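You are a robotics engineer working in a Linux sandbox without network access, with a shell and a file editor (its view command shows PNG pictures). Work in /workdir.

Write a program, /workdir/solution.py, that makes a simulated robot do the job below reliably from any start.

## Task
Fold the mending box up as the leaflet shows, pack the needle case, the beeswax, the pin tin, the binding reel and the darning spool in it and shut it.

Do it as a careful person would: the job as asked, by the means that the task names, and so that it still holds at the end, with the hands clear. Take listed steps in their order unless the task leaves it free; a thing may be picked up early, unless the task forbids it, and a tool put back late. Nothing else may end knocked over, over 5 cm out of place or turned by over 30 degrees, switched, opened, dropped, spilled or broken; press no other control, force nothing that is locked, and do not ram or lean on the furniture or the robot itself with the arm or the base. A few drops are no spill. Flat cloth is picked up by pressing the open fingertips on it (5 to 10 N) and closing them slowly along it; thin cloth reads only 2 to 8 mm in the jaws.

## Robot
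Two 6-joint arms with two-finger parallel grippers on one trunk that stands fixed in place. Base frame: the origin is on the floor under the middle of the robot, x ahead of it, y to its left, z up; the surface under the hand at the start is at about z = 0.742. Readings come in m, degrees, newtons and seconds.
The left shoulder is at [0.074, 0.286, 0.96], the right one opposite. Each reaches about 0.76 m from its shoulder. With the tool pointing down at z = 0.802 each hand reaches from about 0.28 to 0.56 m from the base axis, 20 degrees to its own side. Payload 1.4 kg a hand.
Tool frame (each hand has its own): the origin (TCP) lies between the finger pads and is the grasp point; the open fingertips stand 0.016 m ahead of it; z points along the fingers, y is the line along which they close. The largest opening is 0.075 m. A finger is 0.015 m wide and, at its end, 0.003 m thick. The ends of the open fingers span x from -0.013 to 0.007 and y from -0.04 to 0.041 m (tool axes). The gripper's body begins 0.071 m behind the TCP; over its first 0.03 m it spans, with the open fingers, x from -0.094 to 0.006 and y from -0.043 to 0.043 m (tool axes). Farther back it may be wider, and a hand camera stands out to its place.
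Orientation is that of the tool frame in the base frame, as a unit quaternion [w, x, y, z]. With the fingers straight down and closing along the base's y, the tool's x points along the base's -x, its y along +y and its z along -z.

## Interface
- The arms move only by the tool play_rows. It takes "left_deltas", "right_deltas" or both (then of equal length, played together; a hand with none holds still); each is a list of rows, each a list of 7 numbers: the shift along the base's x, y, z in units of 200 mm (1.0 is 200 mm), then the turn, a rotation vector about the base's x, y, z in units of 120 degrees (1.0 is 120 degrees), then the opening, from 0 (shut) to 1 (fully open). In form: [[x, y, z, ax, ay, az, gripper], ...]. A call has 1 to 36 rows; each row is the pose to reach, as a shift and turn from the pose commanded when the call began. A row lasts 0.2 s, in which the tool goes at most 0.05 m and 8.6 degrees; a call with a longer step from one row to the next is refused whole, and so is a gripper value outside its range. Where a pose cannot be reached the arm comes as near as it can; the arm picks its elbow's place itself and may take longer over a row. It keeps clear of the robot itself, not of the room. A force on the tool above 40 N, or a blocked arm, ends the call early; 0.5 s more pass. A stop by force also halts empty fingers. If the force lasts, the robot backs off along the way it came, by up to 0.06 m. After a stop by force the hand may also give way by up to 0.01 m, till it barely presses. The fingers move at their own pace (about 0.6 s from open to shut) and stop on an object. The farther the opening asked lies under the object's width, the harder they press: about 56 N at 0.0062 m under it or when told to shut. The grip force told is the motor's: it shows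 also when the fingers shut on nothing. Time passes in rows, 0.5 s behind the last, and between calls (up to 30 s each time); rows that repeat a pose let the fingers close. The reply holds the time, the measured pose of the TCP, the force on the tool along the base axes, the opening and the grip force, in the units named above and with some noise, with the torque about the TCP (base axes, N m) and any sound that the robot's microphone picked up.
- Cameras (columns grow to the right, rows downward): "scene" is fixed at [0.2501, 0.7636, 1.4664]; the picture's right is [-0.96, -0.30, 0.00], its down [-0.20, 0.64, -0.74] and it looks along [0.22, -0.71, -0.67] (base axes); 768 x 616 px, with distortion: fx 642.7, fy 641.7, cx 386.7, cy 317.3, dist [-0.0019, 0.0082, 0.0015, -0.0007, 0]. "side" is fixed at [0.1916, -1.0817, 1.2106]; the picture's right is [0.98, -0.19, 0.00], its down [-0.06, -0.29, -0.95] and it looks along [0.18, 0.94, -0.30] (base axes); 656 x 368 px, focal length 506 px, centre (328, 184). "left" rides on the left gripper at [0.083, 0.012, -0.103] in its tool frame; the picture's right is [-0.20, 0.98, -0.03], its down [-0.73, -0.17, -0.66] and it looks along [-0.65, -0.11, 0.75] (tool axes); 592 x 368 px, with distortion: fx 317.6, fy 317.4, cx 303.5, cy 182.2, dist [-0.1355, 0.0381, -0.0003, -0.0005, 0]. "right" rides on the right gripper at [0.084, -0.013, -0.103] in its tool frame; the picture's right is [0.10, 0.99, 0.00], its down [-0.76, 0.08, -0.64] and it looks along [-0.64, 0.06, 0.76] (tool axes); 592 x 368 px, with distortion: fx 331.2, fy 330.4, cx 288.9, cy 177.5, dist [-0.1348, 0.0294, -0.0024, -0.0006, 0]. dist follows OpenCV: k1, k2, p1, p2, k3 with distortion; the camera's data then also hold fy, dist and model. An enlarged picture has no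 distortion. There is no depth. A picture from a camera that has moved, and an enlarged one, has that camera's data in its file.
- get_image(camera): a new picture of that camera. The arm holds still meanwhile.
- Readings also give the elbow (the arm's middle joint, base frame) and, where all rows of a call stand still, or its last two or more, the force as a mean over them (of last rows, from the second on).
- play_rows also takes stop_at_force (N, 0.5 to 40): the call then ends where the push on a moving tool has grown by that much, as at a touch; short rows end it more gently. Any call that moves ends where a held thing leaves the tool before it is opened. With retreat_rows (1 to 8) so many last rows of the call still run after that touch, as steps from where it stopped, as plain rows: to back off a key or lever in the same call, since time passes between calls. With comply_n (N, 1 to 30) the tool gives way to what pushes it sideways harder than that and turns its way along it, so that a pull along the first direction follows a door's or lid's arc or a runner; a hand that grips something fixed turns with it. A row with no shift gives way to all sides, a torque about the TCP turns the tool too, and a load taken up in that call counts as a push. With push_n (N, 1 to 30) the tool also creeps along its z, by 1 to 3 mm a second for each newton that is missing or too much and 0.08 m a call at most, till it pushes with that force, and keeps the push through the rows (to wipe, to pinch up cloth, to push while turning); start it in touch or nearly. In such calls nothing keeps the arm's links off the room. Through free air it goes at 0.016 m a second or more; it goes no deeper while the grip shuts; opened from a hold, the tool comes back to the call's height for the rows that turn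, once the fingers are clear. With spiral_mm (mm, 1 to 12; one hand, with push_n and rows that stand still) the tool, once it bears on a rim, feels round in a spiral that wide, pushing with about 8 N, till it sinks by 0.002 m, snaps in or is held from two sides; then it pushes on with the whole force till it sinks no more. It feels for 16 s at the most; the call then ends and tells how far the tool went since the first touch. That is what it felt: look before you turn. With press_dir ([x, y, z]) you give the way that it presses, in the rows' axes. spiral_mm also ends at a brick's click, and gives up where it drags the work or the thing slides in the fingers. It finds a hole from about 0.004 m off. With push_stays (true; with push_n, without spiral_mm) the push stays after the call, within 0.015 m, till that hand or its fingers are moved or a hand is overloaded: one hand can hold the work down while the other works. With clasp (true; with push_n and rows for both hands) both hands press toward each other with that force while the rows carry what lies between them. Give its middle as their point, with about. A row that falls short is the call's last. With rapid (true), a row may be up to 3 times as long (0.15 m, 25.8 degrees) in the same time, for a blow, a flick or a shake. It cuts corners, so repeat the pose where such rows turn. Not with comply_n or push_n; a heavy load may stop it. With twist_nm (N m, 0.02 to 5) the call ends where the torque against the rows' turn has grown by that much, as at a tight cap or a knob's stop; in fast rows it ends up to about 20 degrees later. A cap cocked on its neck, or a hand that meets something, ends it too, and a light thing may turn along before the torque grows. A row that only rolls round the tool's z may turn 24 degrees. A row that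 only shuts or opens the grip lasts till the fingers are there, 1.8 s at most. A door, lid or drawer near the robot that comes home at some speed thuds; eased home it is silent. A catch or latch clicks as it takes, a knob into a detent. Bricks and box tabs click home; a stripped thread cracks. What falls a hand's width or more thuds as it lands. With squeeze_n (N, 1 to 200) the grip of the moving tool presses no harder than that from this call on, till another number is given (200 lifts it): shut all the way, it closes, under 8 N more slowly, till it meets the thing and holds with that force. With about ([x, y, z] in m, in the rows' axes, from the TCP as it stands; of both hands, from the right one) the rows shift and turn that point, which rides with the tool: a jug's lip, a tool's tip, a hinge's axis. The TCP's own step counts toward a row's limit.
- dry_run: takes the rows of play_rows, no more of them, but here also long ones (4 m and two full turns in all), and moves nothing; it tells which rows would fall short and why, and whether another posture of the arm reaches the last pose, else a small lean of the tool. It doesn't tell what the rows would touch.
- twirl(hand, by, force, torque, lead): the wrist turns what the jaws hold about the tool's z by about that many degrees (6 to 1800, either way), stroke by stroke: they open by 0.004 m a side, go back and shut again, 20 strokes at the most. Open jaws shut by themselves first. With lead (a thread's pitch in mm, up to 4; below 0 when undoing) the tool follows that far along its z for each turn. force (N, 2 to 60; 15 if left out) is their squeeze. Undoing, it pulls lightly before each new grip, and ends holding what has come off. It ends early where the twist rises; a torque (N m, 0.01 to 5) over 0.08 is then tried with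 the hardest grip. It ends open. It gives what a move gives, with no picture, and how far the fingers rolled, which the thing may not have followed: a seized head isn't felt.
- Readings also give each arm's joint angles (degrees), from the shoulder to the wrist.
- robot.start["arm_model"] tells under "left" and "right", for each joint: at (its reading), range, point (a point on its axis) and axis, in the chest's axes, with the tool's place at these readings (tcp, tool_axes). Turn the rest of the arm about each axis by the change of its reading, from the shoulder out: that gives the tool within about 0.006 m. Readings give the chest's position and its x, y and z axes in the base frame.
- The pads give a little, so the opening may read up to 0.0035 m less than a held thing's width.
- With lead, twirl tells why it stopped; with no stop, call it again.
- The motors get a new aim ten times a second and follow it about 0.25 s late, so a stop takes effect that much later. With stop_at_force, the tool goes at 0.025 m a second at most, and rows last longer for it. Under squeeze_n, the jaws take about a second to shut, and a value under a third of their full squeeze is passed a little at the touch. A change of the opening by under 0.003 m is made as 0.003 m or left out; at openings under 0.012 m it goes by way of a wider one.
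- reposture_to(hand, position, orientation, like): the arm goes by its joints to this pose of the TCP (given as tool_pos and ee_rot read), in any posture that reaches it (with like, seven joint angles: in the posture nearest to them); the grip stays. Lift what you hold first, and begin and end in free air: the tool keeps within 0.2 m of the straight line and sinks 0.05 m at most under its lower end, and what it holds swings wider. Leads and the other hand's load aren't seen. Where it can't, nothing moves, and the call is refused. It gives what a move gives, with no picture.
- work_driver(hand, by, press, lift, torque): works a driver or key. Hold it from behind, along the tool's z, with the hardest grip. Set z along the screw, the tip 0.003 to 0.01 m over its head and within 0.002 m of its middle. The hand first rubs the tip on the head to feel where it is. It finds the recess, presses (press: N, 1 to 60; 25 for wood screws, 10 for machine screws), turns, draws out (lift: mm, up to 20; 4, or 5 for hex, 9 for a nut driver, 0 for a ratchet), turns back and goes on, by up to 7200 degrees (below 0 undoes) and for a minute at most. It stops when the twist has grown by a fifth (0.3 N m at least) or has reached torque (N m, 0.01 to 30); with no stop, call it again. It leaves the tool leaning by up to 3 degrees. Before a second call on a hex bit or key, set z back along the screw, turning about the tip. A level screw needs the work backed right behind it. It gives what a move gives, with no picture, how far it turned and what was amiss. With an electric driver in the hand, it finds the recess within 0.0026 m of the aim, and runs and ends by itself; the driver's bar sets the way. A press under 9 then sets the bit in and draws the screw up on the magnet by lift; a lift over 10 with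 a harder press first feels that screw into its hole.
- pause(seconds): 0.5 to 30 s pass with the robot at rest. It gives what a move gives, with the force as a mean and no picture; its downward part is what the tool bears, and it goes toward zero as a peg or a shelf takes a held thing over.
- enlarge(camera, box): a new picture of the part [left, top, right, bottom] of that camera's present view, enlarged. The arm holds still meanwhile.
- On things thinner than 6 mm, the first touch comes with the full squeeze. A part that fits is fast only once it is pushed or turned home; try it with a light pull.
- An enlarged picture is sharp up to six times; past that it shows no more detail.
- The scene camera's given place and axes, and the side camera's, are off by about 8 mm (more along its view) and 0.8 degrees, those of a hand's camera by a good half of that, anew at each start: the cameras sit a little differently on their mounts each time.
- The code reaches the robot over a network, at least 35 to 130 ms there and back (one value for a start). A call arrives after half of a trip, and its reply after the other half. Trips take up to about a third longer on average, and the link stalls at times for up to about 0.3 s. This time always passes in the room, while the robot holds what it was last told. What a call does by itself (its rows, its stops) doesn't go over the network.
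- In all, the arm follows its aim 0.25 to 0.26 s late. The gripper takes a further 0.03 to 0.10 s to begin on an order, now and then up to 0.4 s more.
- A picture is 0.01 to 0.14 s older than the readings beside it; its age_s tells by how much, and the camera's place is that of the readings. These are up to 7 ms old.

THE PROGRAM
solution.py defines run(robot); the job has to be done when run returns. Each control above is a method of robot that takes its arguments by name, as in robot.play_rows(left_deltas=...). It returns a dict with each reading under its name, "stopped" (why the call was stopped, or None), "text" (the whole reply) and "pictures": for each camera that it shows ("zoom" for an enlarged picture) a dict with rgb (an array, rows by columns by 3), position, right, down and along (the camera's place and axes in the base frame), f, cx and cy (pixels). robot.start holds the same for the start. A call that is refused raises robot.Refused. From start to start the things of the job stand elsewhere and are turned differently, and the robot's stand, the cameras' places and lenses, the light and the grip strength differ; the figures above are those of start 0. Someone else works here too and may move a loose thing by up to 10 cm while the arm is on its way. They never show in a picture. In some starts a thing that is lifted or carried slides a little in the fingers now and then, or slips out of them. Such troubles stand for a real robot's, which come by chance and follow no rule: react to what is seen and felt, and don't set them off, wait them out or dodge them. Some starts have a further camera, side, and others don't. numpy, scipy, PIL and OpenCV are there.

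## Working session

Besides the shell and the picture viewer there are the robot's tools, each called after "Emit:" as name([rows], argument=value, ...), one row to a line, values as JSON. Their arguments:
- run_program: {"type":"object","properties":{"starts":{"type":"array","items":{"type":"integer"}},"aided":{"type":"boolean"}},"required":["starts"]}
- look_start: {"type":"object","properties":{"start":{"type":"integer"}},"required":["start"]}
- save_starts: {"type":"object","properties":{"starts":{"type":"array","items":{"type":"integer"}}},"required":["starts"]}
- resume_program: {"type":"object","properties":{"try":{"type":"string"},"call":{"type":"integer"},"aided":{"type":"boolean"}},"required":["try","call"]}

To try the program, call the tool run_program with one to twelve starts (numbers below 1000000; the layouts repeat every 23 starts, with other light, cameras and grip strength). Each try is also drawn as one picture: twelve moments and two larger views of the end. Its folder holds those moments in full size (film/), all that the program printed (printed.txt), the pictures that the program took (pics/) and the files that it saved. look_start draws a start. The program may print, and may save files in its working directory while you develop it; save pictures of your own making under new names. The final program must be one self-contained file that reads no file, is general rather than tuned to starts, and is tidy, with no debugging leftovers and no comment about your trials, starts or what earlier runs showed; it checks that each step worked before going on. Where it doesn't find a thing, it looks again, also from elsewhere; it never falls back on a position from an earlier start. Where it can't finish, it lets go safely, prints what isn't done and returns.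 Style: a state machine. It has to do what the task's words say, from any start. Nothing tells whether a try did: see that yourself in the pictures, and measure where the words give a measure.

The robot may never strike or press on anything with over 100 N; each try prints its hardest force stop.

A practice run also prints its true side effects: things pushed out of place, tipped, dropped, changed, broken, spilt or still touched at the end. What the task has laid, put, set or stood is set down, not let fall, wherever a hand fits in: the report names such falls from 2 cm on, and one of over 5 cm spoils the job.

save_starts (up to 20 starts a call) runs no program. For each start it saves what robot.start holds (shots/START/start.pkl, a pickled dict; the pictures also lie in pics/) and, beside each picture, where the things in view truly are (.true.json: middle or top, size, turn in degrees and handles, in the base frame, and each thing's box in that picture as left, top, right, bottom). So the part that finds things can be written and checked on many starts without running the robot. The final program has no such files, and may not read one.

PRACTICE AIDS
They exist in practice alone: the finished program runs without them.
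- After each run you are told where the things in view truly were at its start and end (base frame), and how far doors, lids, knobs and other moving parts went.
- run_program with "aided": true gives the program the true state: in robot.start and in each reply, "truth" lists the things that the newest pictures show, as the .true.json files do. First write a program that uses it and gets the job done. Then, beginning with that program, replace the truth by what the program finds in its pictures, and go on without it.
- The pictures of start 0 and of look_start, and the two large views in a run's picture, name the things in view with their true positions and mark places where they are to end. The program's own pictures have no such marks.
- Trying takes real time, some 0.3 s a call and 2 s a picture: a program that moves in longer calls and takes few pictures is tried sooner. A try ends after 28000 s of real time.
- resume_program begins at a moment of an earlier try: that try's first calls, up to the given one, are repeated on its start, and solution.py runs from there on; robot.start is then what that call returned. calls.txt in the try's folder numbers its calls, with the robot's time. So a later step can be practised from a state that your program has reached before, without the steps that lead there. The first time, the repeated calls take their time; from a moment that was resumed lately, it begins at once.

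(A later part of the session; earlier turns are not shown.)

```bash
cd /workdir && cat src/arm.py src/bench.py
```

```text
# ---------------------------------------------------------------------------------------------
# The arms
# ---------------------------------------------------------------------------------------------

OPEN = 0.075
TIP = vec(0, 0, 0.016)
JOINTS = [0, 1, 3, 4, 5, 6]
LINKS, FINGERS, PADS = 16, 50, 36  # how many balls cover the arm's links, the fingers, and their front halves
FRICTION = vec(0.13, 0.22, 0.22, 0.15, 0.15, 0.18) * DEG
STIFFNESS = vec(80, 80, 80, 10, 10, 10)
# What calibration finds: joint zeros, mount tilt, mount shift, camera turn, camera shift, wrist give.
ERROR_USUAL = np.r_[np.zeros(6), 0, -1.2 * DEG, np.zeros(9), 0.4 * DEG]
ERROR_SPREAD = np.r_[vec(1.5, 1.5, 1.2, 2.5, 2.5, 3, 0.3, 0.4) * DEG, [0.015] * 3, [0.4 * DEG] * 3, [0.005] * 3, 0.15 * DEG]


def tip_at(R, tip):
    """Tool pose with the point between the fingertips at `tip`."""
    return pose(R, np.asarray(tip, float) - R @ TIP)


def slanted(out, angle):
    """Direction at this angle from the vertical toward `out`."""
    return out * np.sin(angle)[..., None] + UP * np.cos(angle)[..., None]


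def level_axes(yaw):
    c, s = np.cos(yaw), np.sin(yaw)
    return np.stack([c, s, 0 * c], -1), np.stack([-s, c, 0 * c], -1)


class Arm:
    """One arm: its joints, the errors of its readings, and what it was last told. Takes arrays of postures."""

    def __init__(self, side, start):
        model, chest = start['arm_model'][side], np.array(start['chest position'])
        at, p = np.array(model['at'])[JOINTS] * DEG, np.array(model['point'])[JOINTS] + chest
        self.side, self.mirror = side, -np.sign(model['axis'][0][2])
        self.low, self.high = (np.array(model['range'])[JOINTS] + (1.5, -1.5)).T * DEG
        self.low[[2, 4]], self.high[4] = (27 * DEG, 12 * DEG), 168 * DEG
        self.base, out = vec(*p[0, :2], p[1, 2]), level_axes(-self.mirror * at[0])[0]
        self.lengths = np.linalg.norm([p[1] - self.base, p[2] - p[1], p[3] - p[2], np.cross(p[4] - p[3], model['axis'][JOINTS[4]])], axis=1)
        self.crank = at[1] + at[2] - math.atan2((p[3] - p[2]) @ out, (p[3] - p[2])[2])
        self.hand = np.zeros(3)
        self.hand = apply(inv(self.chain(at)[0]), model['tcp'] + chest)
        self.errors = ERROR_USUAL.copy()
        self.read(start)
        self.mount = inv(self.reading) @ View(start['pictures'][side]).T
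        self.shape = self.hand_shape()
        self.gap = min(self.width, OPEN)
        self.restart()

    def read(self, reply):
        if self.side + '_tool_pos' in reply:
            w, x, y, z = reply[self.side + '_ee_rot']
            self.reading = pose(Rot.from_quat([x, y, z, w]).as_matrix(), reply[self.side + '_tool_pos'])
            self.q = self.inverse(self.reading)
            self.force = np.array(reply.get(self.side + '_mean force', reply[self.side + '_contact_force']))
            self.width = reply[self.side + '_grip_width']

    def restart(self):
        """Take the present reading as what was last commanded."""
        self.command, self.goal = self.reading.copy(), self.q.copy()
        self.slip, self.bias, self.push = np.zeros(6), np.zeros(3), np.zeros(3)

    def chain(self, q):
        """Tool pose, and a point and the axis of each joint, of the ideal arm."""
        q, m = np.moveaxis(q, -1, 0), self.mirror
        out, across = level_axes(-m * q[0])
        pitch = q[1] + q[2] + q[3]
        ahead, over = slanted(out, pitch), slanted(out, pitch - math.pi / 2)
        links = [0 * out, out, slanted(out, q[1]), slanted(out, q[1] + q[2] - self.crank), ahead, 0 * out]
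        points = self.base + np.cumsum(np.stack(links, -2) * np.r_[0, self.lengths, 0][:, None], -2)
        z = ahead * np.sin(q[4])[..., None] - m * across * np.cos(q[4])[..., None]
        x = m * np.cross(z, over) * np.sin(q[5])[..., None] - over * np.cos(q[5])[..., None]
        T = np.zeros(z.shape[:-1] + (4, 4)) + np.eye(4)
        T[..., :3, :3] = np.stack([x, np.cross(z, x), z], -1)
        T[..., :3, 3] = points[..., 5, :] + T[..., :3, :3] @ self.hand
        return T, points, np.stack([0 * out - m * UP, across, across, across, m * over, -m * z], -2)

    def inverse(self, T):
        """The ideal arm's joints for a tool pose; the elbow comes out straight where it is too far."""
        x, z, m = T[..., :3, 0], T[..., :3, 2], self.mirror
        wrist = T[..., :3, 3] - T[..., :3, :3] @ self.hand - self.base
        yaw = np.arctan2(wrist[..., 1], wrist[..., 0])
        out, across = level_axes(yaw)
        pitch = np.arctan2((z * out).sum(-1), z[..., 2]) % (2 * math.pi)
        over = slanted(out, pitch - math.pi / 2)
        shoulder, upper, fore, last = self.lengths
        r, h = (wrist * out).sum(-1) - shoulder - last * np.sin(pitch), wrist[..., 2] - last * np.cos(pitch)
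        elbow = np.arccos(np.clip((r * r + h * h - upper ** 2 - fore ** 2) / (2 * upper * fore), -1, 1))
        rise = np.arctan2(r, h) - np.arctan2(fore * np.sin(elbow), upper + fore * np.cos(elbow))
        return np.stack([-m * yaw, rise, elbow + self.crank, pitch - rise - elbow - self.crank, np.arccos(np.clip(-m * (z * across).sum(-1), -1, 1)),
                         np.arctan2(m * (x * np.cross(z, over)).sum(-1), -(x * over).sum(-1))], -1)

    def faults(self, q, errors=None):
        """By how much the real joints differ from their readings, and the real mount from the ideal one."""
        e = self.errors if errors is None else errors
        pitch, load = q[..., 1:4].sum(-1), np.zeros(q.shape)
        load[..., 3], load[..., 4] = 1.3 * np.sin(pitch), -0.55 * np.cos(q[..., 4]) * np.cos(pitch)
        return e[:6] + e[17] * load + 0.08 * DEG * np.tanh(load / 0.05), shifted(turn_about(self.base - 0.04 * UP, vec(e[6], e[7], 0), 1), e[8:11])

    def true_chain(self, q, errors=None):
        """The chain of the real arm, at joint readings q."""
        off, M = self.faults(q, errors)
        T, points, axes = self.chain(q + off)
        return M @ T, apply(M, points), axes @ M[:3, :3].T

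    def reach(self, T):
        """The joint readings at which the real tool has this pose."""
        q = self.inverse(inv(self.faults(self.q)[1]) @ T)
        return q - self.faults(q - self.faults(q)[0])[0]

    def spare(self, q):
        """How far the joints are from their limits."""
        return np.minimum(q - self.low, self.high - q).min(-1)

    def camera(self, q, errors=None):
        e = self.errors if errors is None else errors
        return self.true_chain(q, e)[0] @ self.mount @ pose(rot(e[11:14]), e[14:17])

    @property
    def T(self):
        return self.true_chain(self.q)[0]

    @property
    def aim(self):
        return self.true_chain(self.goal)[0]

    @property
    def tip(self):
        return apply(self.T, TIP)

    def lean(self, q, push):
        """How far each joint must be sent beyond q for the fingertips to push with this force."""
        T, points, axes = self.chain(q)
        tip = T[..., :3, :3] @ TIP + T[..., :3, 3]
        return (np.cross(axes, tip[..., None, :] - points) * push[..., None, :]).sum(-1) / STIFFNESS

    def hand_shape(self):
        """Balls that cover the shut hand: x, y, z and radius in the tool frame, and which way each goes as it opens."""
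        balls = []
        for back, radius, across in ((2, 2, (4, 0, -5)), (8, 2.5, (4, -3, -10)), (16, 3, (3, -6, -15)), (25, 4, (2, -9, -20)),
                                     (36, 6, (0, -13, -26)), (49, 9, (-3, -18, -33)), (63, 12, (-6, -25, -44)),
                                     (79, 14, (-8, -32, -56, -80))):
            balls += [(x, m * radius, 16 - back, radius, m) for x in across for m in (1, -1)]
        balls += [(x, y, -82, 13, 0) for x in (-6, -31, -57, -82) for y in (-31, 0, 31)]
        balls += [(-44, 0, z, 31, 0) for z in (-112, -140, -168)] + [(-80, 0, -103, 14, 0)]
        lens = self.mount[:3, 3] / MM - 12 * self.mount[:3, 2]
        balls += [(*(lens + t * (vec(-16, 0, -122) - lens)), 18 if t == 0 else 8, 0) for t in np.arange(0, 1, 0.17)]
        return np.array(balls) * (MM, MM, MM, MM, 0.5)

    def hand_balls(self, T, gap):
        local = self.shape[:, :3] + np.multiply.outer(gap, self.shape[:, 4:] * (0, 1, 0))
        P = local @ np.swapaxes(T[..., :3, :3], -1, -2) + T[..., None, :3, 3]
        return np.concatenate([P, 0 * P[..., :1] + self.shape[:, 3:4]], -1)

    def link_balls(self, q):
        _, p, axes = self.true_chain(q)
        p, axes = np.moveaxis(p, -2, 0), np.moveaxis(axes, -2, 0)
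        bulge = 0.05 * np.cross(p[3] - p[2], axes[2]) / self.lengths[2]
        links = [(p[j] + t * (p[j + 1] - p[j]), 0.048) for j in (1, 2) for t in np.linspace(0, 1, 6)]
        links += [(p[2] + t * (p[3] - p[2]) + (1 - t) * bulge, 0.04) for t in (0.25, 0.5)]
        links += [(p[4] + 0.06 * self.mirror * axes[4], 0.038), ((p[3] + p[4]) / 2 + 0.02 * self.mirror * axes[4], 0.04)]
        return np.stack([np.concatenate([P, 0 * P[..., :1] + radius], -1) for P, radius in links], -2)

    def balls(self, q, gap):
        """Balls that cover the whole arm in the base frame, the upper arm's first."""
        return np.concatenate([self.link_balls(q), self.hand_balls(self.true_chain(q)[0], gap)], -2)


class Rig:
    """Moves one or both arms along paths of joint readings."""

    def __init__(self, robot):
        self.robot = robot
        self.left, self.right = self.arms = [Arm(side, robot.start) for side in ('left', 'right')]
        self.heard = ''

    def other(self, arm):
        return self.right if arm is self.left else self.left

    def take(self, reply):
        for arm in self.arms:
            arm.read(reply)
        self.heard += ' '.join(line for line in reply['text'].splitlines() if 'sound' in line or 'heard' in line)
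        return reply

    def play(self, tracks, speed=0.15, spin=35, **options):
        """tracks: for each arm equally many (joint readings, opening, push); speed in m/s, spin in degrees/s."""
        keys = {arm: np.array([np.r_[key] for key in [(arm.goal, arm.gap, arm.push)] + track]) for arm, track in tracks.items()}
        spans = []
        for arm, K in keys.items():
            P = [arm.chain(k[:6])[0] for k in K]
            halfway = [arm.chain(k[:6])[0] for k in (K[1:] + K[:-1]) / 2]
            steps = 2.1 * np.array([np.maximum(apart(a, m), apart(m, b)) for a, m, b in zip(P, halfway, P[1:])])
            change = np.abs(np.diff(K, axis=0))
            spans += [steps[:, 0] / speed, steps[:, 1] / DEG / spin, change[:, :6].max(1) / DEG / 45,
                      change[:, 6] / min(0.1, 2 * speed), change[:, 7:].max(1) / 12]
        clock = np.r_[0, np.cumsum(np.max(spans, 0) + 1e-6)]
        times = np.linspace(0, clock[-1], int(clock[-1] / 0.2) + 2)[1:]
        for part in np.array_split(times, (len(times) + 35) // 36):
            rows = {arm.side + '_deltas': self.rows(arm, np.array([np.interp(part, clock, k) for k in K.T]).T) for arm, K in keys.items()}
            reply = self.take(self.robot.play_rows(**rows, **options))
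            for arm in keys: REC.append((arm.side, arm.q, arm.inverse(arm.command), arm.force, reply[arm.side + '_ft_torque']))  #D
            if reply['stopped'] or 'out of reach' in reply['text']:
                for arm in keys:
                    arm.restart()
                raise Stuck('the move was cut short: %s' % (reply['stopped'] or 'out of reach'))

    @staticmethod
    def rows(arm, steps):
        """Rows for play_rows, leading each joint by the angle that friction and the push hold it back."""
        rows, first = [], arm.command
        for step in steps:
            arm.slip = np.clip(arm.slip + (step[:6] - arm.goal) / (0.2 * DEG), -1, 1)
            arm.goal, arm.gap, arm.push = step[:6], step[6], step[7:]
            T = shifted(arm.chain(arm.goal + arm.slip * FRICTION + arm.lean(arm.goal, arm.push))[0], arm.bias)
            far, turn = apart(arm.command, T)
            arm.command = T = blend(arm.command, T, 1 / max(1, far / 0.049, turn / DEG / 8.5))
            row = np.r_[(T[:3, 3] - first[:3, 3]) / 0.2, rotvec(T[:3, :3] @ first[:3, :3].T) / DEG / 120, np.clip(arm.gap / OPEN, 0, 1)]
            rows.append(row.tolist())
        return rows

    def trace(self, paths):
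        """Joint tracks for straight moves through (tool pose, opening, push) stations."""
        paths = {arm: [(arm.aim, arm.gap, arm.push)] + list(path) for arm, path in paths.items()}
        tracks = {arm: [(arm.goal,)] for arm in paths}
        for i in range(1, len(next(iter(paths.values())))):
            far, turn = np.max([apart(path[i - 1][0], path[i][0]) for path in paths.values()], 0)
            count = int(max(far / 0.012, turn / DEG / 5)) + 1
            for arm, path in paths.items():
                (A, a, f), (B, b, g) = path[i - 1], path[i]
                for t in np.arange(1, count + 1) / count:
                    q = arm.reach(blend(A, B, t))
                    if arm.spare(q) < 0:
                        raise Stuck('the %s hand cannot reach' % arm.side)
                    tracks[arm].append((q, a + t * (b - a), f + t * (g - f)))
        return {arm: track[1:] for arm, track in tracks.items()}

    def follow(self, paths, speed=0.1, **options):
        self.play(self.trace(paths), speed, **options)

    def move(self, arm, *poses, gap=None, push=np.zeros(3), speed=0.1, **options):
        self.follow({arm: [(T, arm.gap if gap is None else gap, push) for T in poses or [arm.aim]]}, speed, **options)

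    def settle(self, *arms, within=0.7 * MM):
        """In free air: nudge the hands until they stand where they were sent."""
        for gain in (0.8, 0.7, 0.6, 0.6):
            off = {arm: apply(arm.aim, TIP) - arm.tip for arm in arms}
            off = {arm: d for arm, d in off.items() if np.linalg.norm(d) > within}
            if not off:
                return
            for arm, d in off.items():
                arm.bias = np.clip(arm.bias + gain * d, -0.015, 0.015)
            self.play({arm: [(arm.goal, arm.gap, arm.push)] for arm in off})


# ---------------------------------------------------------------------------------------------
# The bench: what is known about the surroundings, safe travel through them, and the cameras
# ---------------------------------------------------------------------------------------------

PARKED = vec(-35, -5, 105, 70, 90, 0) * DEG


def box_distance(P, low, high):
    return np.linalg.norm(np.maximum(np.maximum(np.subtract(low, P), P - high), 0), axis=-1)


def ball_gap(A, B):
    """The least room between each set of balls in A and the one set B."""
    return ((cdist(A.reshape(-1, 4)[:, :3], B[:, :3]) - B[:, 3]).min(1).reshape(A.shape[:-1]) - A[..., 3]).min(-1)


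def panel_gaps(frames, balls):
    """The room between each ball and each panel, as [..., ball, panel]."""
    gaps = []
    for i, panel in enumerate(PANELS.values()):
        F = frames[..., i, :3, :]
        local = (balls[..., :3] - F[..., None, :, 3]) @ F[..., :3]
        gaps.append(box_distance(local, [*panel['outline'].min(0), -THICK / 2], [*panel['outline'].max(0), THICK / 2]) - balls[..., 3])
    return np.stack(gaps, -1)


class Bench(Rig):
    def __init__(self, robot):
        super().__init__(robot)
        self.random = np.random.default_rng(1)
        self.scene = View(robot.start['pictures']['scene'])
        self.lenses = {arm.side: robot.start['pictures'][arm.side] for arm in self.arms}
        self.table = 0.742
        self.box = None
        self.things = np.array([[9, 9, 9, 0.0]])

    def room(self, arm, B):
        """The least room between an arm's balls and the robot's trunk, its own shoulder and the things that stand about."""
        shelf = box_distance(B[..., :3], (-0.3, -0.45, 0), (0.125, 0.45, 0.9))
        trunk = np.minimum(shelf, np.hypot(B[..., 0] + 0.02, B[..., 1]) - 0.06) - B[..., 3]
        hand, shoulder = B[..., LINKS:, :], B[..., :4, :] + vec(0, 0, -0.04, 0.012) * np.eye(4)[:, :1]
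        own = np.linalg.norm(hand[..., None, :3] - shoulder[..., None, :, :3], axis=-1) - hand[..., 3:] - shoulder[..., None, :, 3]
        return np.min([trunk[..., 3:].min(-1), own.min((-1, -2)), ball_gap(B, self.things) + 0.012], 0)

    def travel(self, arm, q, gap=None, margin=0.025):
        """Take an arm to joint readings q, round everything in its way."""
        gap = arm.gap if gap is None else gap
        other = self.other(arm)
        others = np.vstack([other.balls(p, other.gap) for p in (other.q, other.goal + other.lean(other.goal, other.push))])

        def room(P):
            B = arm.balls(P, gap)
            B = np.concatenate([B, arm.balls(P, arm.gap)[:, LINKS:LINKS + FINGERS]], 1)
            return np.stack([self.room(arm, B), ball_gap(B, others), (B[..., 2] - B[..., 3]).min(-1) - self.table,
                             panel_gaps(self.box.stack, B).min((1, 2)) if self.box else np.ones(len(P))], 1)

        ends = np.array([arm.goal, q])
        least = np.minimum(room(ends) - 2 * MM, margin)

        def passable(a, b):
            P = np.linspace(a, b, int(np.abs(b - a) @ vec(0.55, 0.55, 0.4, 0.22, 0.2, 0.13) / 0.015) + 2)
            needed = np.minimum(margin, least + 0.06 * np.abs(P[:, None] - ends).max(2, keepdims=True)).min(1)
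            return all((room(P[k]) >= needed[k]).all() for k in (slice(1, None, 8), slice(None)))

        def raised(p, height):
            return np.clip(arm.reach(shifted(arm.true_chain(p)[0], UP * height)), arm.low, arm.high)

        def routes():
            yield [q]
            for height in (0.04, 0.09, 0.15):
                yield [raised(arm.goal, height), raised(q, height), q]
            for tries in range(400):
                ups = [raised(p, self.random.uniform(0, 0.12)) for p in (arm.goal, q)]
                via = np.mean(ups, 0) + self.random.uniform() * (PARKED - np.mean(ups, 0)) * (0, 1, 1, 0, 0, 0)
                via = np.clip(via + self.random.normal(size=6) * (5 + tries / 10) * DEG, arm.low, arm.high)
                yield [[via, q], [ups[0], via, ups[1], q], [via, ups[1], q], [ups[0], via, q]][tries % 4]

        for route in routes():
            if all(passable(a, b) for a, b in zip([arm.goal] + route, route)):
                return self.play({arm: [(p, gap, np.zeros(3)) for p in route]}, 0.22, 40)
        raise Stuck('no free way for the %s arm' % arm.side)

    def park(self, *arms):
        for arm in arms:
            if np.abs(arm.goal - PARKED).max() > DEG:
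                self.travel(arm, PARKED)

    def all_balls(self):
        return np.vstack([arm.balls(arm.q, arm.width) for arm in self.arms])

    def hand_shot(self, arm):
        pic = self.robot.get_image(camera=arm.side)['pictures'][arm.side]
        return Shot(pic, arm.camera(arm.q), self.all_balls(), (0.15 * DEG, 0.5 * MM))

    def scene_shot(self, points=None):
        """The scene camera's picture, enlarged round the points if there are any."""
        if points is None:
            pic = self.robot.get_image(camera='scene')['pictures']['scene']
        else:
            U, size = self.scene.project(points), vec(self.scene.w, self.scene.h)
            half = size * np.clip(((np.ptp(U, axis=0) + 30) / size).max(), 0.2, 1) / 2
            middle = np.clip((U.max(0) + U.min(0)) / 2, half, size - half)
            pic = self.robot.enlarge(camera='scene', box=[int(v) for v in (*(middle - half), *(middle + half))])['pictures']['zoom']
        return Shot(pic, self.scene.T, self.all_balls(), (0.02 * DEG, 0.3 * MM))

    def find_blank(self):
        """Find the flat blank with the scene camera, and with it the table's height and that camera's true pose."""
        for _ in range(2):
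            shot = self.scene_shot()
            shot.slack = np.repeat((0.8 * DEG, 8 * MM), 3)
            box, (T,), found = fit(search_blank(shot, self.table), [shot], place=(0, 0, 0.1, 0.03, 0.03, 0.008), radii=(8, 6, 4, 3, 2))
            count, part = share(found)
            if count > 120 and part > 0.7:
                self.scene.T = T
                shot = self.scene_shot(box.carry(CUT_OF, CUT_AT))
                shot.slack = np.repeat((0.8 * DEG, 20 * MM), 3)
                self.scene.T = fit(box, [shot])[1][0]
                self.box, self.table = box, box.T[2, 3] - THICK / 2
                return
            for arm in self.arms:
                self.travel(arm, vec(-5, -35, 120, 70, 90, 0) * DEG)
        raise Stuck('the flat box is nowhere to be seen')

    def refind_blank(self):
        """Follow the flat blank with the scene camera; returns how far it has moved."""
        before = self.box
        shot = self.scene_shot(before.carry(CUT_OF, CUT_AT))
        box, _, found = fit(before, [shot], place=(0, 0, 0.1, 0.03, 0.03, 0), radii=(14, 8, 5, 3, 2))
        if share(found)[1] < 0.8:
            shot = self.scene_shot()
            box, _, found = fit(search_blank(shot, before.T[2, 3]), [shot], place=(0, 0, 0.1, 0.03, 0.03, 0))
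        if share(found)[0] < 60 or share(found)[1] < 0.65:
            return None
        self.box = box
        return np.linalg.norm(box.carry(CUT_OF, CUT_AT) - before.carry(CUT_OF, CUT_AT), axis=1).max()

    def telling_postures(self, arm, count):
        """Postures whose pictures of the blank together tell most about the arm's errors."""
        lens, nudges, offers = Shot(self.lenses[arm.side]), np.diag(ERROR_SPREAD) * 0.01, []
        lens.dark[:] = 0
        back = inv(self.box.T)
        tries = self.random.uniform(vec(-35, 0, 40, -15, 50, -110), vec(85, 80, 140, 82, 130, 110), (60000, 6)) * DEG
        others = self.other(arm).balls(self.other(arm).goal, OPEN)
        for q, T in zip(tries, arm.chain(tries)[0]):
            x, y, z = apply(back, T[:3, 3])
            short = np.linalg.norm((T[:3, 3] - arm.base)[:2]) - np.linalg.norm((self.box.T[:3, 3] - arm.base)[:2])
            if not 0.075 < z < 0.2 or T[2, 2] > -0.6 or math.hypot(x, y) > 0.27 or short > 0.09:
                continue
            lens.balls = arm.balls(q, OPEN)
            index, flat, U, n, _ = lens.edges(self.box, arm.camera(q), NAMES)
            if len(U) < 130 or min(self.room(arm, lens.balls), ball_gap(lens.balls, others)) < 0.03:
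                continue
            P, tip = self.box.carry(index, flat), apply(arm.true_chain(q)[0], TIP)
            J = np.nan_to_num([((lens.project(P, arm.camera(q, arm.errors + d)) - U) * n).sum(1) * 100 for d in nudges])
            K = np.array([apply(arm.true_chain(q, arm.errors + d)[0], TIP) - tip for d in nudges])
            offers.append((q, J @ J.T / 30, K @ K.T))
            if len(offers) == 120:
                break
        if len(offers) < count:
            raise Stuck('the %s camera gets no good view of the box' % arm.side)
        known, weight, chosen = np.eye(len(nudges)), sum(o[2] for o in offers), []
        for _ in range(count):
            q, gain, _ = offers.pop(int(np.argmin([np.trace(np.linalg.solve(known + o[1], weight)) for o in offers])))
            known = known + gain
            chosen.append(q)
        return sorted(chosen, key=lambda q: q[5])

    def sight(self, arm, q):
        """Go to a posture and find the blank's edges in the hand camera's picture."""
        self.travel(arm, q, OPEN)
        shot = self.hand_shot(arm)
        shot.slack = np.repeat((3 * DEG, 15 * MM), 3)
        shot.T = shot.swing_onto(self.box, 8)
        _, _, (found,) = fit(self.box, [shot], radii=(12, 8, 5, 3, 2))
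        count, part = share([found])
        if count > 60 and part > 0.75:
            return arm.q.copy(), shot, self.box, {key: value[found['good']][::2] for key, value in found.items()}

    def calibrate(self, arm):
        """Find the errors of an arm's readings and of its camera's mount, with the blank as the target."""
        def misses(x, sightings):
            return [shot.misses(box, arm.camera(q, ERROR_USUAL + x * ERROR_SPREAD), found) for q, shot, box, found in sightings]

        def solve(sightings):
            x = least_squares(lambda x: np.r_[np.concatenate(misses(x, sightings)) / 3, x], np.zeros(len(ERROR_USUAL))).x
            return x, np.array([np.sqrt((r ** 2).mean()) for r in misses(x, sightings)])

        sightings = []
        for count in (11, 8, 8):
            for q in self.telling_postures(arm, count):
                seen = self.sight(arm, q)
                if seen is None or solve(sightings + [seen])[1].max() > 1.5:
                    self.refind_blank()
                    seen = self.sight(arm, q)
                if seen:
                    x, rms = solve(sightings + [seen])
                    if rms.max() < 2:
                        sightings.append(seen)
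                        arm.errors = ERROR_USUAL + x * ERROR_SPREAD
            self.park(arm)
            if (self.refind_blank() or 0) > 2 * MM:
                sightings, arm.errors = [], ERROR_USUAL.copy()
            if len(sightings) >= 9:
                log('cal', arm.side, len(sightings), rms, arm.errors[:8] / DEG, arm.errors[8:11] / MM, arm.errors[11:14] / DEG, arm.errors[14:17] / MM)  #D
                self.sightings = getattr(self, 'sightings', {}); self.sightings[arm.side] = sightings  #D
                return
        raise Stuck('the %s arm could not be calibrated' % arm.side)
```

```bash
cd /workdir && cat src/ways.py src/plan.py src/steps0.py
```

```text
# ---------------------------------------------------------------------------------------------
# Ways to work the carton. Each gives the hand's stations for one choice of grip and posture.
# ---------------------------------------------------------------------------------------------

Station = namedtuple('Station', 'phase T gap box touch push', defaults=((), np.zeros(3)))
BLADE = np.array([(x, y, 16 - back) for back in np.arange(0.3, 50) for x in (5.5, 0, -6.5 - 0.7 * back) for y in (0, 3 + back / 7)]) * MM


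def choices(**values):
    return [dict(zip(values, row)) for row in itertools.product(*values.values())]


def hand_of(name):
    return 1 if name.endswith('R') else -1


def blade(T, gap, fingers=(1, -1)):
    """Points on the edges of the fingers."""
    return apply(T, np.vstack([(BLADE + (0, gap / 2, 0)) * (1, finger, 1) for finger in fingers]))


def touching(T, points, box, panel):
    """The tool moved square to a panel till the first of its points meets the outer face, and that spot of the panel."""
    local = apply(inv(box.frame[panel]), points)
    local = local[within(PANELS[panel]['outline'], local)]
    spot = local[local[:, 2].argmax()]
    return shifted(T, box.along(0, 0, -THICK / 2 - spot[2], panel)), spot / MM


def gripping(box, panel, spot, inward, skew, flip):
    """Tool pose that holds a panel by its faces, with the fingertips at this spot."""
    z = rot(UP * skew * DEG) @ vec(*inward, 0)
    return tip_at(box.frame[panel][:3, :3] @ np.column_stack([flip * np.cross(UP, z), flip * UP, z]), box.at(*spot, 0, panel))


def backed(T, distance):
    return shifted(T, -distance * T[:3, 2])


def rocked(box, crease, angle):
    """The whole carton tipped over the front or back edge of its floor."""
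    return box.placed(box.T @ turn_about(PANELS[crease]['hinge'], PANELS[crease]['axis'], -angle * DEG))


def ear_lift(box, ear, flip, follow):
    """One finger bears on the end of a flat ear and takes it up by friction."""
    end, inward = (-130, box.along(0, 1)) if ear.startswith('ear') else (124, box.along(0, -1))
    gap, x = 0.03, hand_of(ear) * (110 if end < 0 else 113)
    R = aimed(-UP + 0.14 * inward, flip * box.along(1, 0))
    pad = TIP - vec(0, gap / 2, 0) * np.sign(R[:, 1] @ inward)

    def at(state, ahead, up=0.0):
        turn = state.frame[ear][:3, :3] @ box.T[:3, :3].T
        leaning = rot(rotvec(turn) * follow) @ R
        return pose(leaning, state.at(x, end, -1.1, ear) + turn @ inward * ahead + UP * up - leaning @ pad), gap, state

    flat = box.bent(**{ear: 0})
    near = NAMES
    way = [Station('over', *at(flat, -0.005, 0.03)), Station('near', *at(flat, -0.005, 0.009)),
           Station('meet', *at(flat, -0.005), near), Station('meet', *at(flat, 0), near, -4 * UP),
           Station('meet', *at(flat, 0.001), near, 3.5 * inward - 4 * UP)]
    for angle in (10, 22, 36, 52, 68):
        state = box.bent(**{ear: angle})
        way.append(Station('lift', *at(state, 0.001), [ear], 3.5 * state.along(0, -np.sign(end), 0, ear)))
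    away = shifted(way[-1].T, 0.02 * UP - 0.01 * inward)
    return way + [Station('leave', away, gap, box.bent(**{ear: 32})), Station('leave', shifted(away, 0.02 * UP), gap, box.bent(**{ear: 32}))], 0


def straddling(box, panel, T, spot, gap, run):
    """Stations that bring the open fingers round a panel and shut them, and by how much they rub it on the way."""
    T = tip_at(T[:3, :3], box.at(*spot, 0, panel))
    normal = box.along(0, 0, 1, panel)
    inward = unit(T[:3, 2] - normal * (normal @ T[:3, 2]))
    T = shifted(T, 0.009 * (T[:3, 2] - inward))
    T = shifted(T, UP * max(0, box.T[2, 3] - 0.5 * MM - blade(T, gap)[:, 2].min()))
    rub = 0
    for finger in (1, -1):
        local = apply(inv(box.frame[panel]), blade(T, gap, [finger]))
        rub = (THICK / 2 - local[within(PANELS[panel]['outline'], local), 2] * np.sign(finger * T[:3, 1] @ normal)).max(initial=rub)
    near = shifted(T, 2 * MM * UP - run * inward)
    return [Station('over', backed(near, 0.025), gap, box), Station('near', near, gap, box),
            Station('meet', T, gap, box, [panel]), Station('grip', T, 0.0, box, [panel])], rub


def releasing(station, run):
    return [station._replace(phase='open', gap=0.024), station._replace(phase='leave', gap=0.024, T=backed(station.T, run))]


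def side_fold(box, ear, twist, skew, flip, angle):
    """Take a raised ear by its faces, and with it swing the side wall up to this angle."""
    side, m = PANELS[ear]['parent'], hand_of(ear)
    end = -1 if ear.startswith('ear') else 1
    spot = (m * 115, end * 104 - 2)

    def held(phase, wall, bend):
        state = box.bent(**{side: wall, ear: bend})
        return Station(phase, gripping(state, ear, spot, (-m, 0), m * end * skew, flip), 0.0, state, [ear, side])

    start, rest = box[side] + twist, resting(angle) + 5
    way, rub = straddling(box, ear, held('bend', start, box[ear]).T, spot, 0.026, 0.03)
    way += [held('bend', wall, np.interp(wall, (85, 115), (box[ear], 2))) for wall in np.linspace(start, angle, 7)]
    way += [held('ease', wall, np.interp(wall, (80, 110), (box[ear] * (1 if angle < 90 else 0.65), 2))) for wall in np.linspace(angle, rest, 4)[1:]]
    return way + releasing(way[-1], 0.05), rub / 0.005 + abs(skew - 10) / 200 + twist / 300


def ear_fold(box, ear, tilt, bearing, roll, follow):
    """Shut fingertips sweep a standing ear round, well past square."""
    end = -1 if ear.startswith('ear') else 1
    R = box.T[:3, :3] @ rot(tilt * DEG * level_axes(bearing * DEG)[0]) @ aimed(-UP, level_axes(roll * DEG)[0])
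    way, cost = [], 0
    for angle in (min(box[ear], 20), 45, 70, 95, 120, 145):
        state = box.bent(**{ear: angle})
        T = tip_at(R @ rot(-UP * hand_of(ear) * end * follow * angle * DEG), state.at(hand_of(ear) * 111, end * 113, 0, ear))
        met, spot = touching(T, blade(T, 0), state, ear)
        cost = max(cost, (apart(met, T)[0] / 0.014) ** 2, (110 - abs(spot[1])) / 20)
        way.append(Station('bend', met, 0.0, state, [ear], state.along(0, 0, 2.5, ear)))
    clear = shifted(way[0].T, way[0].box.along(0, 0, -0.012, ear))
    eased = [station._replace(phase='ease', push=np.zeros(3)) for station in way[-2:1:-1]]
    return [Station('over', shifted(clear, 0.045 * UP), 0.0, box), Station('near', clear, 0.0, box)] + way + eased + [
        eased[-1]._replace(phase='leave', T=backed(eased[-1].T, 0.055))], cost


def rocking(box, crease, side, skew, flip, angle):
    """Hold a side wall and tip the tray onto its front or back wall, which the table folds."""
    m, end = hand_of(side), -1 if crease == 'front' else 1
    spot = (m * 109, end * 40)

    def held(phase, tilt, bend):
        state = rocked(box.bent(**{crease: max(tilt, bend)}), crease, tilt)
        return Station(phase, shifted(gripping(state, side, spot, (-m, 0), -m * end * skew, flip), UP * MM * min(tilt, 2)), 0.0, state, [side])

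    way = straddling(box, side, held('meet', 0, 0).T, spot, 0.026, 0.048)[0]
    way += [held('bend', tilt, box[crease]) for tilt in np.linspace(0, angle, 6)[1:]]
    way += [held('ease', tilt, resting(angle) + 5) for tilt in np.linspace(angle, 0, 6)[1:]]
    return way + releasing(way[-1], 0.06), abs(skew - 20) / 200


def carrying(box, panel, along, twist, skew, flip, route):
    """Take the carton by a panel that stands up, and slide it through the poses of the route."""
    m = hand_of(panel)
    spot, inward = {'ear': ((m * 112, -108), (0, 1)), 'rea': ((m * 112, 102), (0, -1)), 'sid': ((m * 111, along), (-m, 0)),
                    'fro': ((along, -97), (0, 1))}[panel[:3]]
    held = box.bent(**{panel: box[panel] + twist})
    T = gripping(held, panel, spot, inward, skew, flip)
    way, touch = straddling(box, panel, T, spot, 0.032, 0.042)[0], [panel]
    if panel == 'front':
        middle, touch = box.along(0, 0.0033), ['front', 'top', 'inner', 'earL', 'earR']
        way, T = [s._replace(T=shifted(s.T, middle), touch=touch) for s in way], shifted(T, middle)
    way += [Station('carry', place @ inv(box.T) @ T, 0.0, held.placed(place), touch) for place in [box.T] + route]
    return way + releasing(way[-1], 0.05), abs(skew) / 150 + twist / 150


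def rolling(box, x, skew, flip, tilt):
    """One finger pushes the inner wall up and over; the other comes down outside, and the two press the double wall shut."""
    def at(phase, front, curl, lean, force, clear=0.0):
        state = box.bent(front=front, top=curl, inner=curl)
        R = box.T[:3, :3] @ rot(vec(lean * DEG, 0, 0)) @ rot(vec(0, skew * DEG, 0)) @ aimed(-UP, (flip, 0, 0))
        finger, gap = np.sign(R[:, 1] @ box.along(0, 1)), 0.046
        spot = state.at(x, -156, -1.5, 'inner')
        if curl > 45:
            gap = min(gap, (apply(inv(box.T), spot)[1] + 0.0785) / math.cos(lean * DEG) + 0.003 * (curl < 75))
        T = tip_at(R, spot - R[:, 1] * finger * gap / 2)
        T = touching(T, blade(T, gap, [finger]), state, 'inner')[0]
        push = state.along(0, 0, force, 'inner')
        push[:2] *= np.interp(curl, (45, 70), (1, 0))
        return Station(phase, shifted(T, state.along(0, 0, -clear, 'inner')), gap, state, ['front', 'top', 'inner'], push)

    now, curled = box['front'], (box['top'] + box['inner']) / 2
    first = at('near', now, curled, tilt, 0, 0.012)
    way = [first._replace(phase='over', T=shifted(first.T, box.along(0, -0.02, 0.03))), first]
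    way += [at('raise', front, curled + 5, tilt, 3) for front in np.linspace(now, 90, 4)[1:]]
    way += [at('roll', 90, curl, np.interp(curl, (45, 78), (tilt, 0)), 7.5) for curl in (12, 19, 26, 33, 40, 47, 54, 61, 68, 75, 82)]
    last = at('press', 90, 90, 0, 0)
    return way + [last._replace(gap=0.0), last._replace(phase='open', gap=0.03),
                  last._replace(phase='leave', gap=0.03, T=backed(last.T, 0.065))], abs(skew) / 120 + abs(x) / 200 + abs(tilt - 30) / 100


def edge_fold(box, panel, along, skew, flip, twist, sink, angle):
    """Take a wing or the flap by its faces and bend it to this angle, while the lid sinks by `sink` degrees."""
    m = hand_of(panel)
    spot, inward = ((along, 279.5), (0, -1)) if panel == 'flap' else ((m * 103, 205 + along / 2), (-m, 0))

    def held(phase, bend, low):
        state = rocked(box.bent(**{panel: bend}), 'back', low)
        return Station(phase, gripping(state, panel, spot, inward, skew, flip), 0.0, state, [panel])

    way = straddling(box, panel, held('bend', box[panel] + twist, 0).T, spot, 0.034, 0.035)[0]
    way += [held('bend', *both) for both in np.linspace((box[panel] + twist, 0), (angle, sink), 6)]
    way += [held('ease', *both) for both in np.linspace((angle, sink), (resting(angle) + 5, 0), 4)[1:]]
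    return way + releasing(way[-1], 0.045), abs(skew) / 250 + sink / 250 + twist / 300


def resting(angle):
    """The angle that a crease springs back to after it was bent this far."""
    return np.interp(angle, (15, 47, 87, 108, 137, 170), (0, 19, 43, 55, 76, 111))


class Repertoire:
    """All the ways of one step, as arrays, with what each leaves between the hand and the carton."""

    def __init__(self, box, script, options):
        made = [(option, *script(box, **option)) for option in options]
        made = [m for m in made if m[2] < 1]
        self.box, self.script, self.options, self.cost = box, script, [m[0] for m in made], np.array([m[2] for m in made])
        self.ways = [m[1] for m in made]
        self.T, self.gap, self.push = (np.array([[getattr(s, field) for s in way] for way in self.ways]) for field in ('T', 'gap', 'push'))
        self.known = {}

    def hand_ease(self, arm, k):
        """1 or more where the hand has ample room beside the carton and over the table; 0 where it has none."""
        if (arm, k) not in self.known:
            B = arm.hand_balls(self.T[k], self.gap[k])
            gaps = panel_gaps(np.array([s.box.stack for s in self.ways[k]]), B)
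            gaps[:, :FINGERS] += np.array([[name in s.touch for name in NAMES] for s in self.ways[k]])[:, None]
            gaps = np.minimum(gaps.min(2), B[..., 2] - B[..., 3] - self.box.T[2, 3] + (np.arange(B.shape[1]) < PADS) * 0.008)
            self.known[arm, k] = min(gaps[:, :PADS].min() / 0.003, gaps[:, PADS:].min() / 0.012)
        return self.known[arm, k]


Plan = namedtuple('Plan', 'merit arm option pin')


class Planner(Bench):
    """Chooses an arm and a way for a step, and a place where the other hand can hold the carton down meanwhile."""

    def offers(self, stock, M):
        """The ways that an arm can take with the carton moved by M, the likeliest first."""
        ranked = []
        for arm in self.arms if stock.ways else ():
            Q = arm.reach(M @ stock.T)
            sent = Q + arm.lean(Q, stock.push @ M[:3, :3].T)
            ease = np.minimum(arm.spare(Q), arm.spare(sent)).min(1) / (10 * DEG)
            smooth = np.abs(np.diff(Q, axis=1)).max((1, 2)) < 70 * DEG
            ranked += [(min(ease[k], 1) - stock.cost[k], ease[k], arm, k, Q[k], sent[k]) for k in np.where((ease > 0.25) & smooth)[0]]
        for bound, ease, arm, k, Q, sent in sorted(ranked, key=lambda r: -r[0]):
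            ease = min(ease, stock.hand_ease(arm, k), 1)
            if ease > 0.25:
                B = arm.balls(np.vstack([Q, sent]), np.tile(stock.gap[k], 2))
                links = B[:len(Q), :LINKS]
                low = min(panel_gaps(M @ np.array([s.box.stack for s in stock.ways[k]]), links).min(), (links[..., 2] - links[..., 3]).min() - self.table)
                ease = min(ease, (self.room(arm, B).min() - 0.01) / 0.02, low / 0.02)
                if ease > 0.25:
                    yield bound, ease, arm, k, B

    def pins(self, arm, box, force, spots):
        """Postures in which shut fingertips can press the carton down, the room they have, and their balls."""
        rows = np.array(list(itertools.product(range(len(spots)), (0, 20, 35, 50), (-35, 0, 35), (-100, -50, 0, 50, 100))))
        P = apply(box.T, np.c_[spots, np.full(len(spots), 1.5)] * MM)[rows[:, 0]]
        yaw = np.arctan2(*(P - arm.base)[:, 1::-1].T)
        T = arm.chain(np.c_[-arm.mirror * yaw, 0 * yaw, 0 * yaw, (rows[:, 1:] * (-1, 1, 1) + (180, 90, 0)) * DEG])[0]
        T[:, :3, 3] = P - T[:, :3, :3] @ TIP - UP * ((blade(np.eye(4), 0) - TIP) @ T[:, 2, :3].T).min(0)[:, None]
        Q, above = arm.reach(T), arm.reach(pose(p=0.04 * UP) @ T)
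        sent = Q + arm.lean(Q, -force * UP)
        ease = np.min([arm.spare(q) for q in (Q, sent, above)], 0) / (10 * DEG)
        T, Q, sent, ease = (a[ease > 0.25] for a in (T, Q, sent, ease))
        B = np.stack([arm.balls(Q, 0.0), arm.balls(sent, 0.0)], 1)
        if len(B):
            gaps = panel_gaps(box.stack, B[:, 0])
            gaps[:, LINKS:LINKS + PADS, 0] = 1
            ease = np.min([ease, (self.room(arm, B).min(1) - 0.01) / 0.02, gaps.min((1, 2)) / 0.016 - 0.15, 1.3 * -T[:, 2, 2] - 0.2], 0)
        best = np.argsort(-ease)[:(ease > 0.25).sum()]
        return T[best], ease[best], B[best]

    def plan(self, stock, hold=None, M=np.eye(4), enough=9.0):
        """The best plan, or None. `hold` is the force with which the other hand presses, and the spots where it may."""
        best, pins, tried = None, {}, 0
        for bound, ease, arm, k, B in self.offers(stock, M):
            if best and best.merit >= min(bound, enough) or tried == 12:
                break
            pin = None
            if hold:
                if arm not in pins:
                    pins[arm] = self.pins(self.other(arm), stock.box.placed(M @ stock.box.T), *hold)
                T, pin_ease, P = pins[arm]
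                if not len(T):
                    continue
                tried += 1
                between = ball_gap(bulk(P).reshape(len(P), -1, 4), bulk(B[::2]).reshape(-1, 4))
                likely = np.argsort(-np.minimum(pin_ease, between / 0.03))[:4]
                both = np.minimum(pin_ease[likely], (ball_gap(P[likely], B.reshape(-1, 4)).min(1) - 0.012) / 0.025)
                ease, pin = min(ease, both.max()), T[likely[both.argmax()]]
            if ease > 0.25 and (best is None or ease - stock.cost[k] > best.merit):
                best = Plan(ease - stock.cost[k], arm, stock.options[k], pin)
        return best


def bulk(B):
    """The few balls that make up most of an arm."""
    return B[..., np.r_[5:LINKS, LINKS + PADS:B.shape[-2]:4, LINKS, -7, -6], :]


FLIPS = (1, -1)
FLOOR = list(itertools.product((-60, 0, 60), (-45, 0, 45)))
POSTURES = [dict(tilt=tilt, bearing=bearing, roll=roll) for tilt, step in ((0, 360), (20, 60), (40, 45)) for bearing in range(0, 360, step) for roll in range(0, 360, 45)]
Step = namedtuple('Step', 'script options hold', defaults=(None,))
def s_lift(*ears): return Step(ear_lift, choices(ear=ears, flip=FLIPS, follow=[0.35]), (20, FLOOR))
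def s_side(ear, a): return Step(side_fold, choices(ear=[ear], twist=(0, 12, 24, 36), skew=range(-20, 71, 15), flip=FLIPS, angle=[a]))
def s_ear(ear): return Step(ear_fold, [dict(ear=ear, follow=f, **p) for p in POSTURES for f in (0, 0.7)], (12, FLOOR))
def s_rock(c, a): return Step(rocking, choices(crease=[c], side=('sideL', 'sideR'), skew=(0, 10, 20, 30, 38, 46), flip=FLIPS, angle=[a]))
def s_roll(): return Step(rolling, choices(x=(-30, 0, 30), skew=(-40, -20, 0, 20, 40), flip=FLIPS, tilt=(20, 30, 40)), (25, list(itertools.product((-50, -25, 0, 25, 50), (10, 35)))))
def s_edge(p, a): return Step(edge_fold, choices(panel=[p], along=(-40, 40), skew=range(-60, 61, 15), flip=FLIPS, twist=(0, 18, 35), sink=(0, 20, 40) if p == 'flap' else (0, 25), angle=[a]))
def s_carry(panels, route, twists=(0,)): return Step(carrying, choices(panel=panels, along=(-40, 0, 40), twist=twists, skew=(-30, 0, 30), flip=FLIPS, route=[route]))
```

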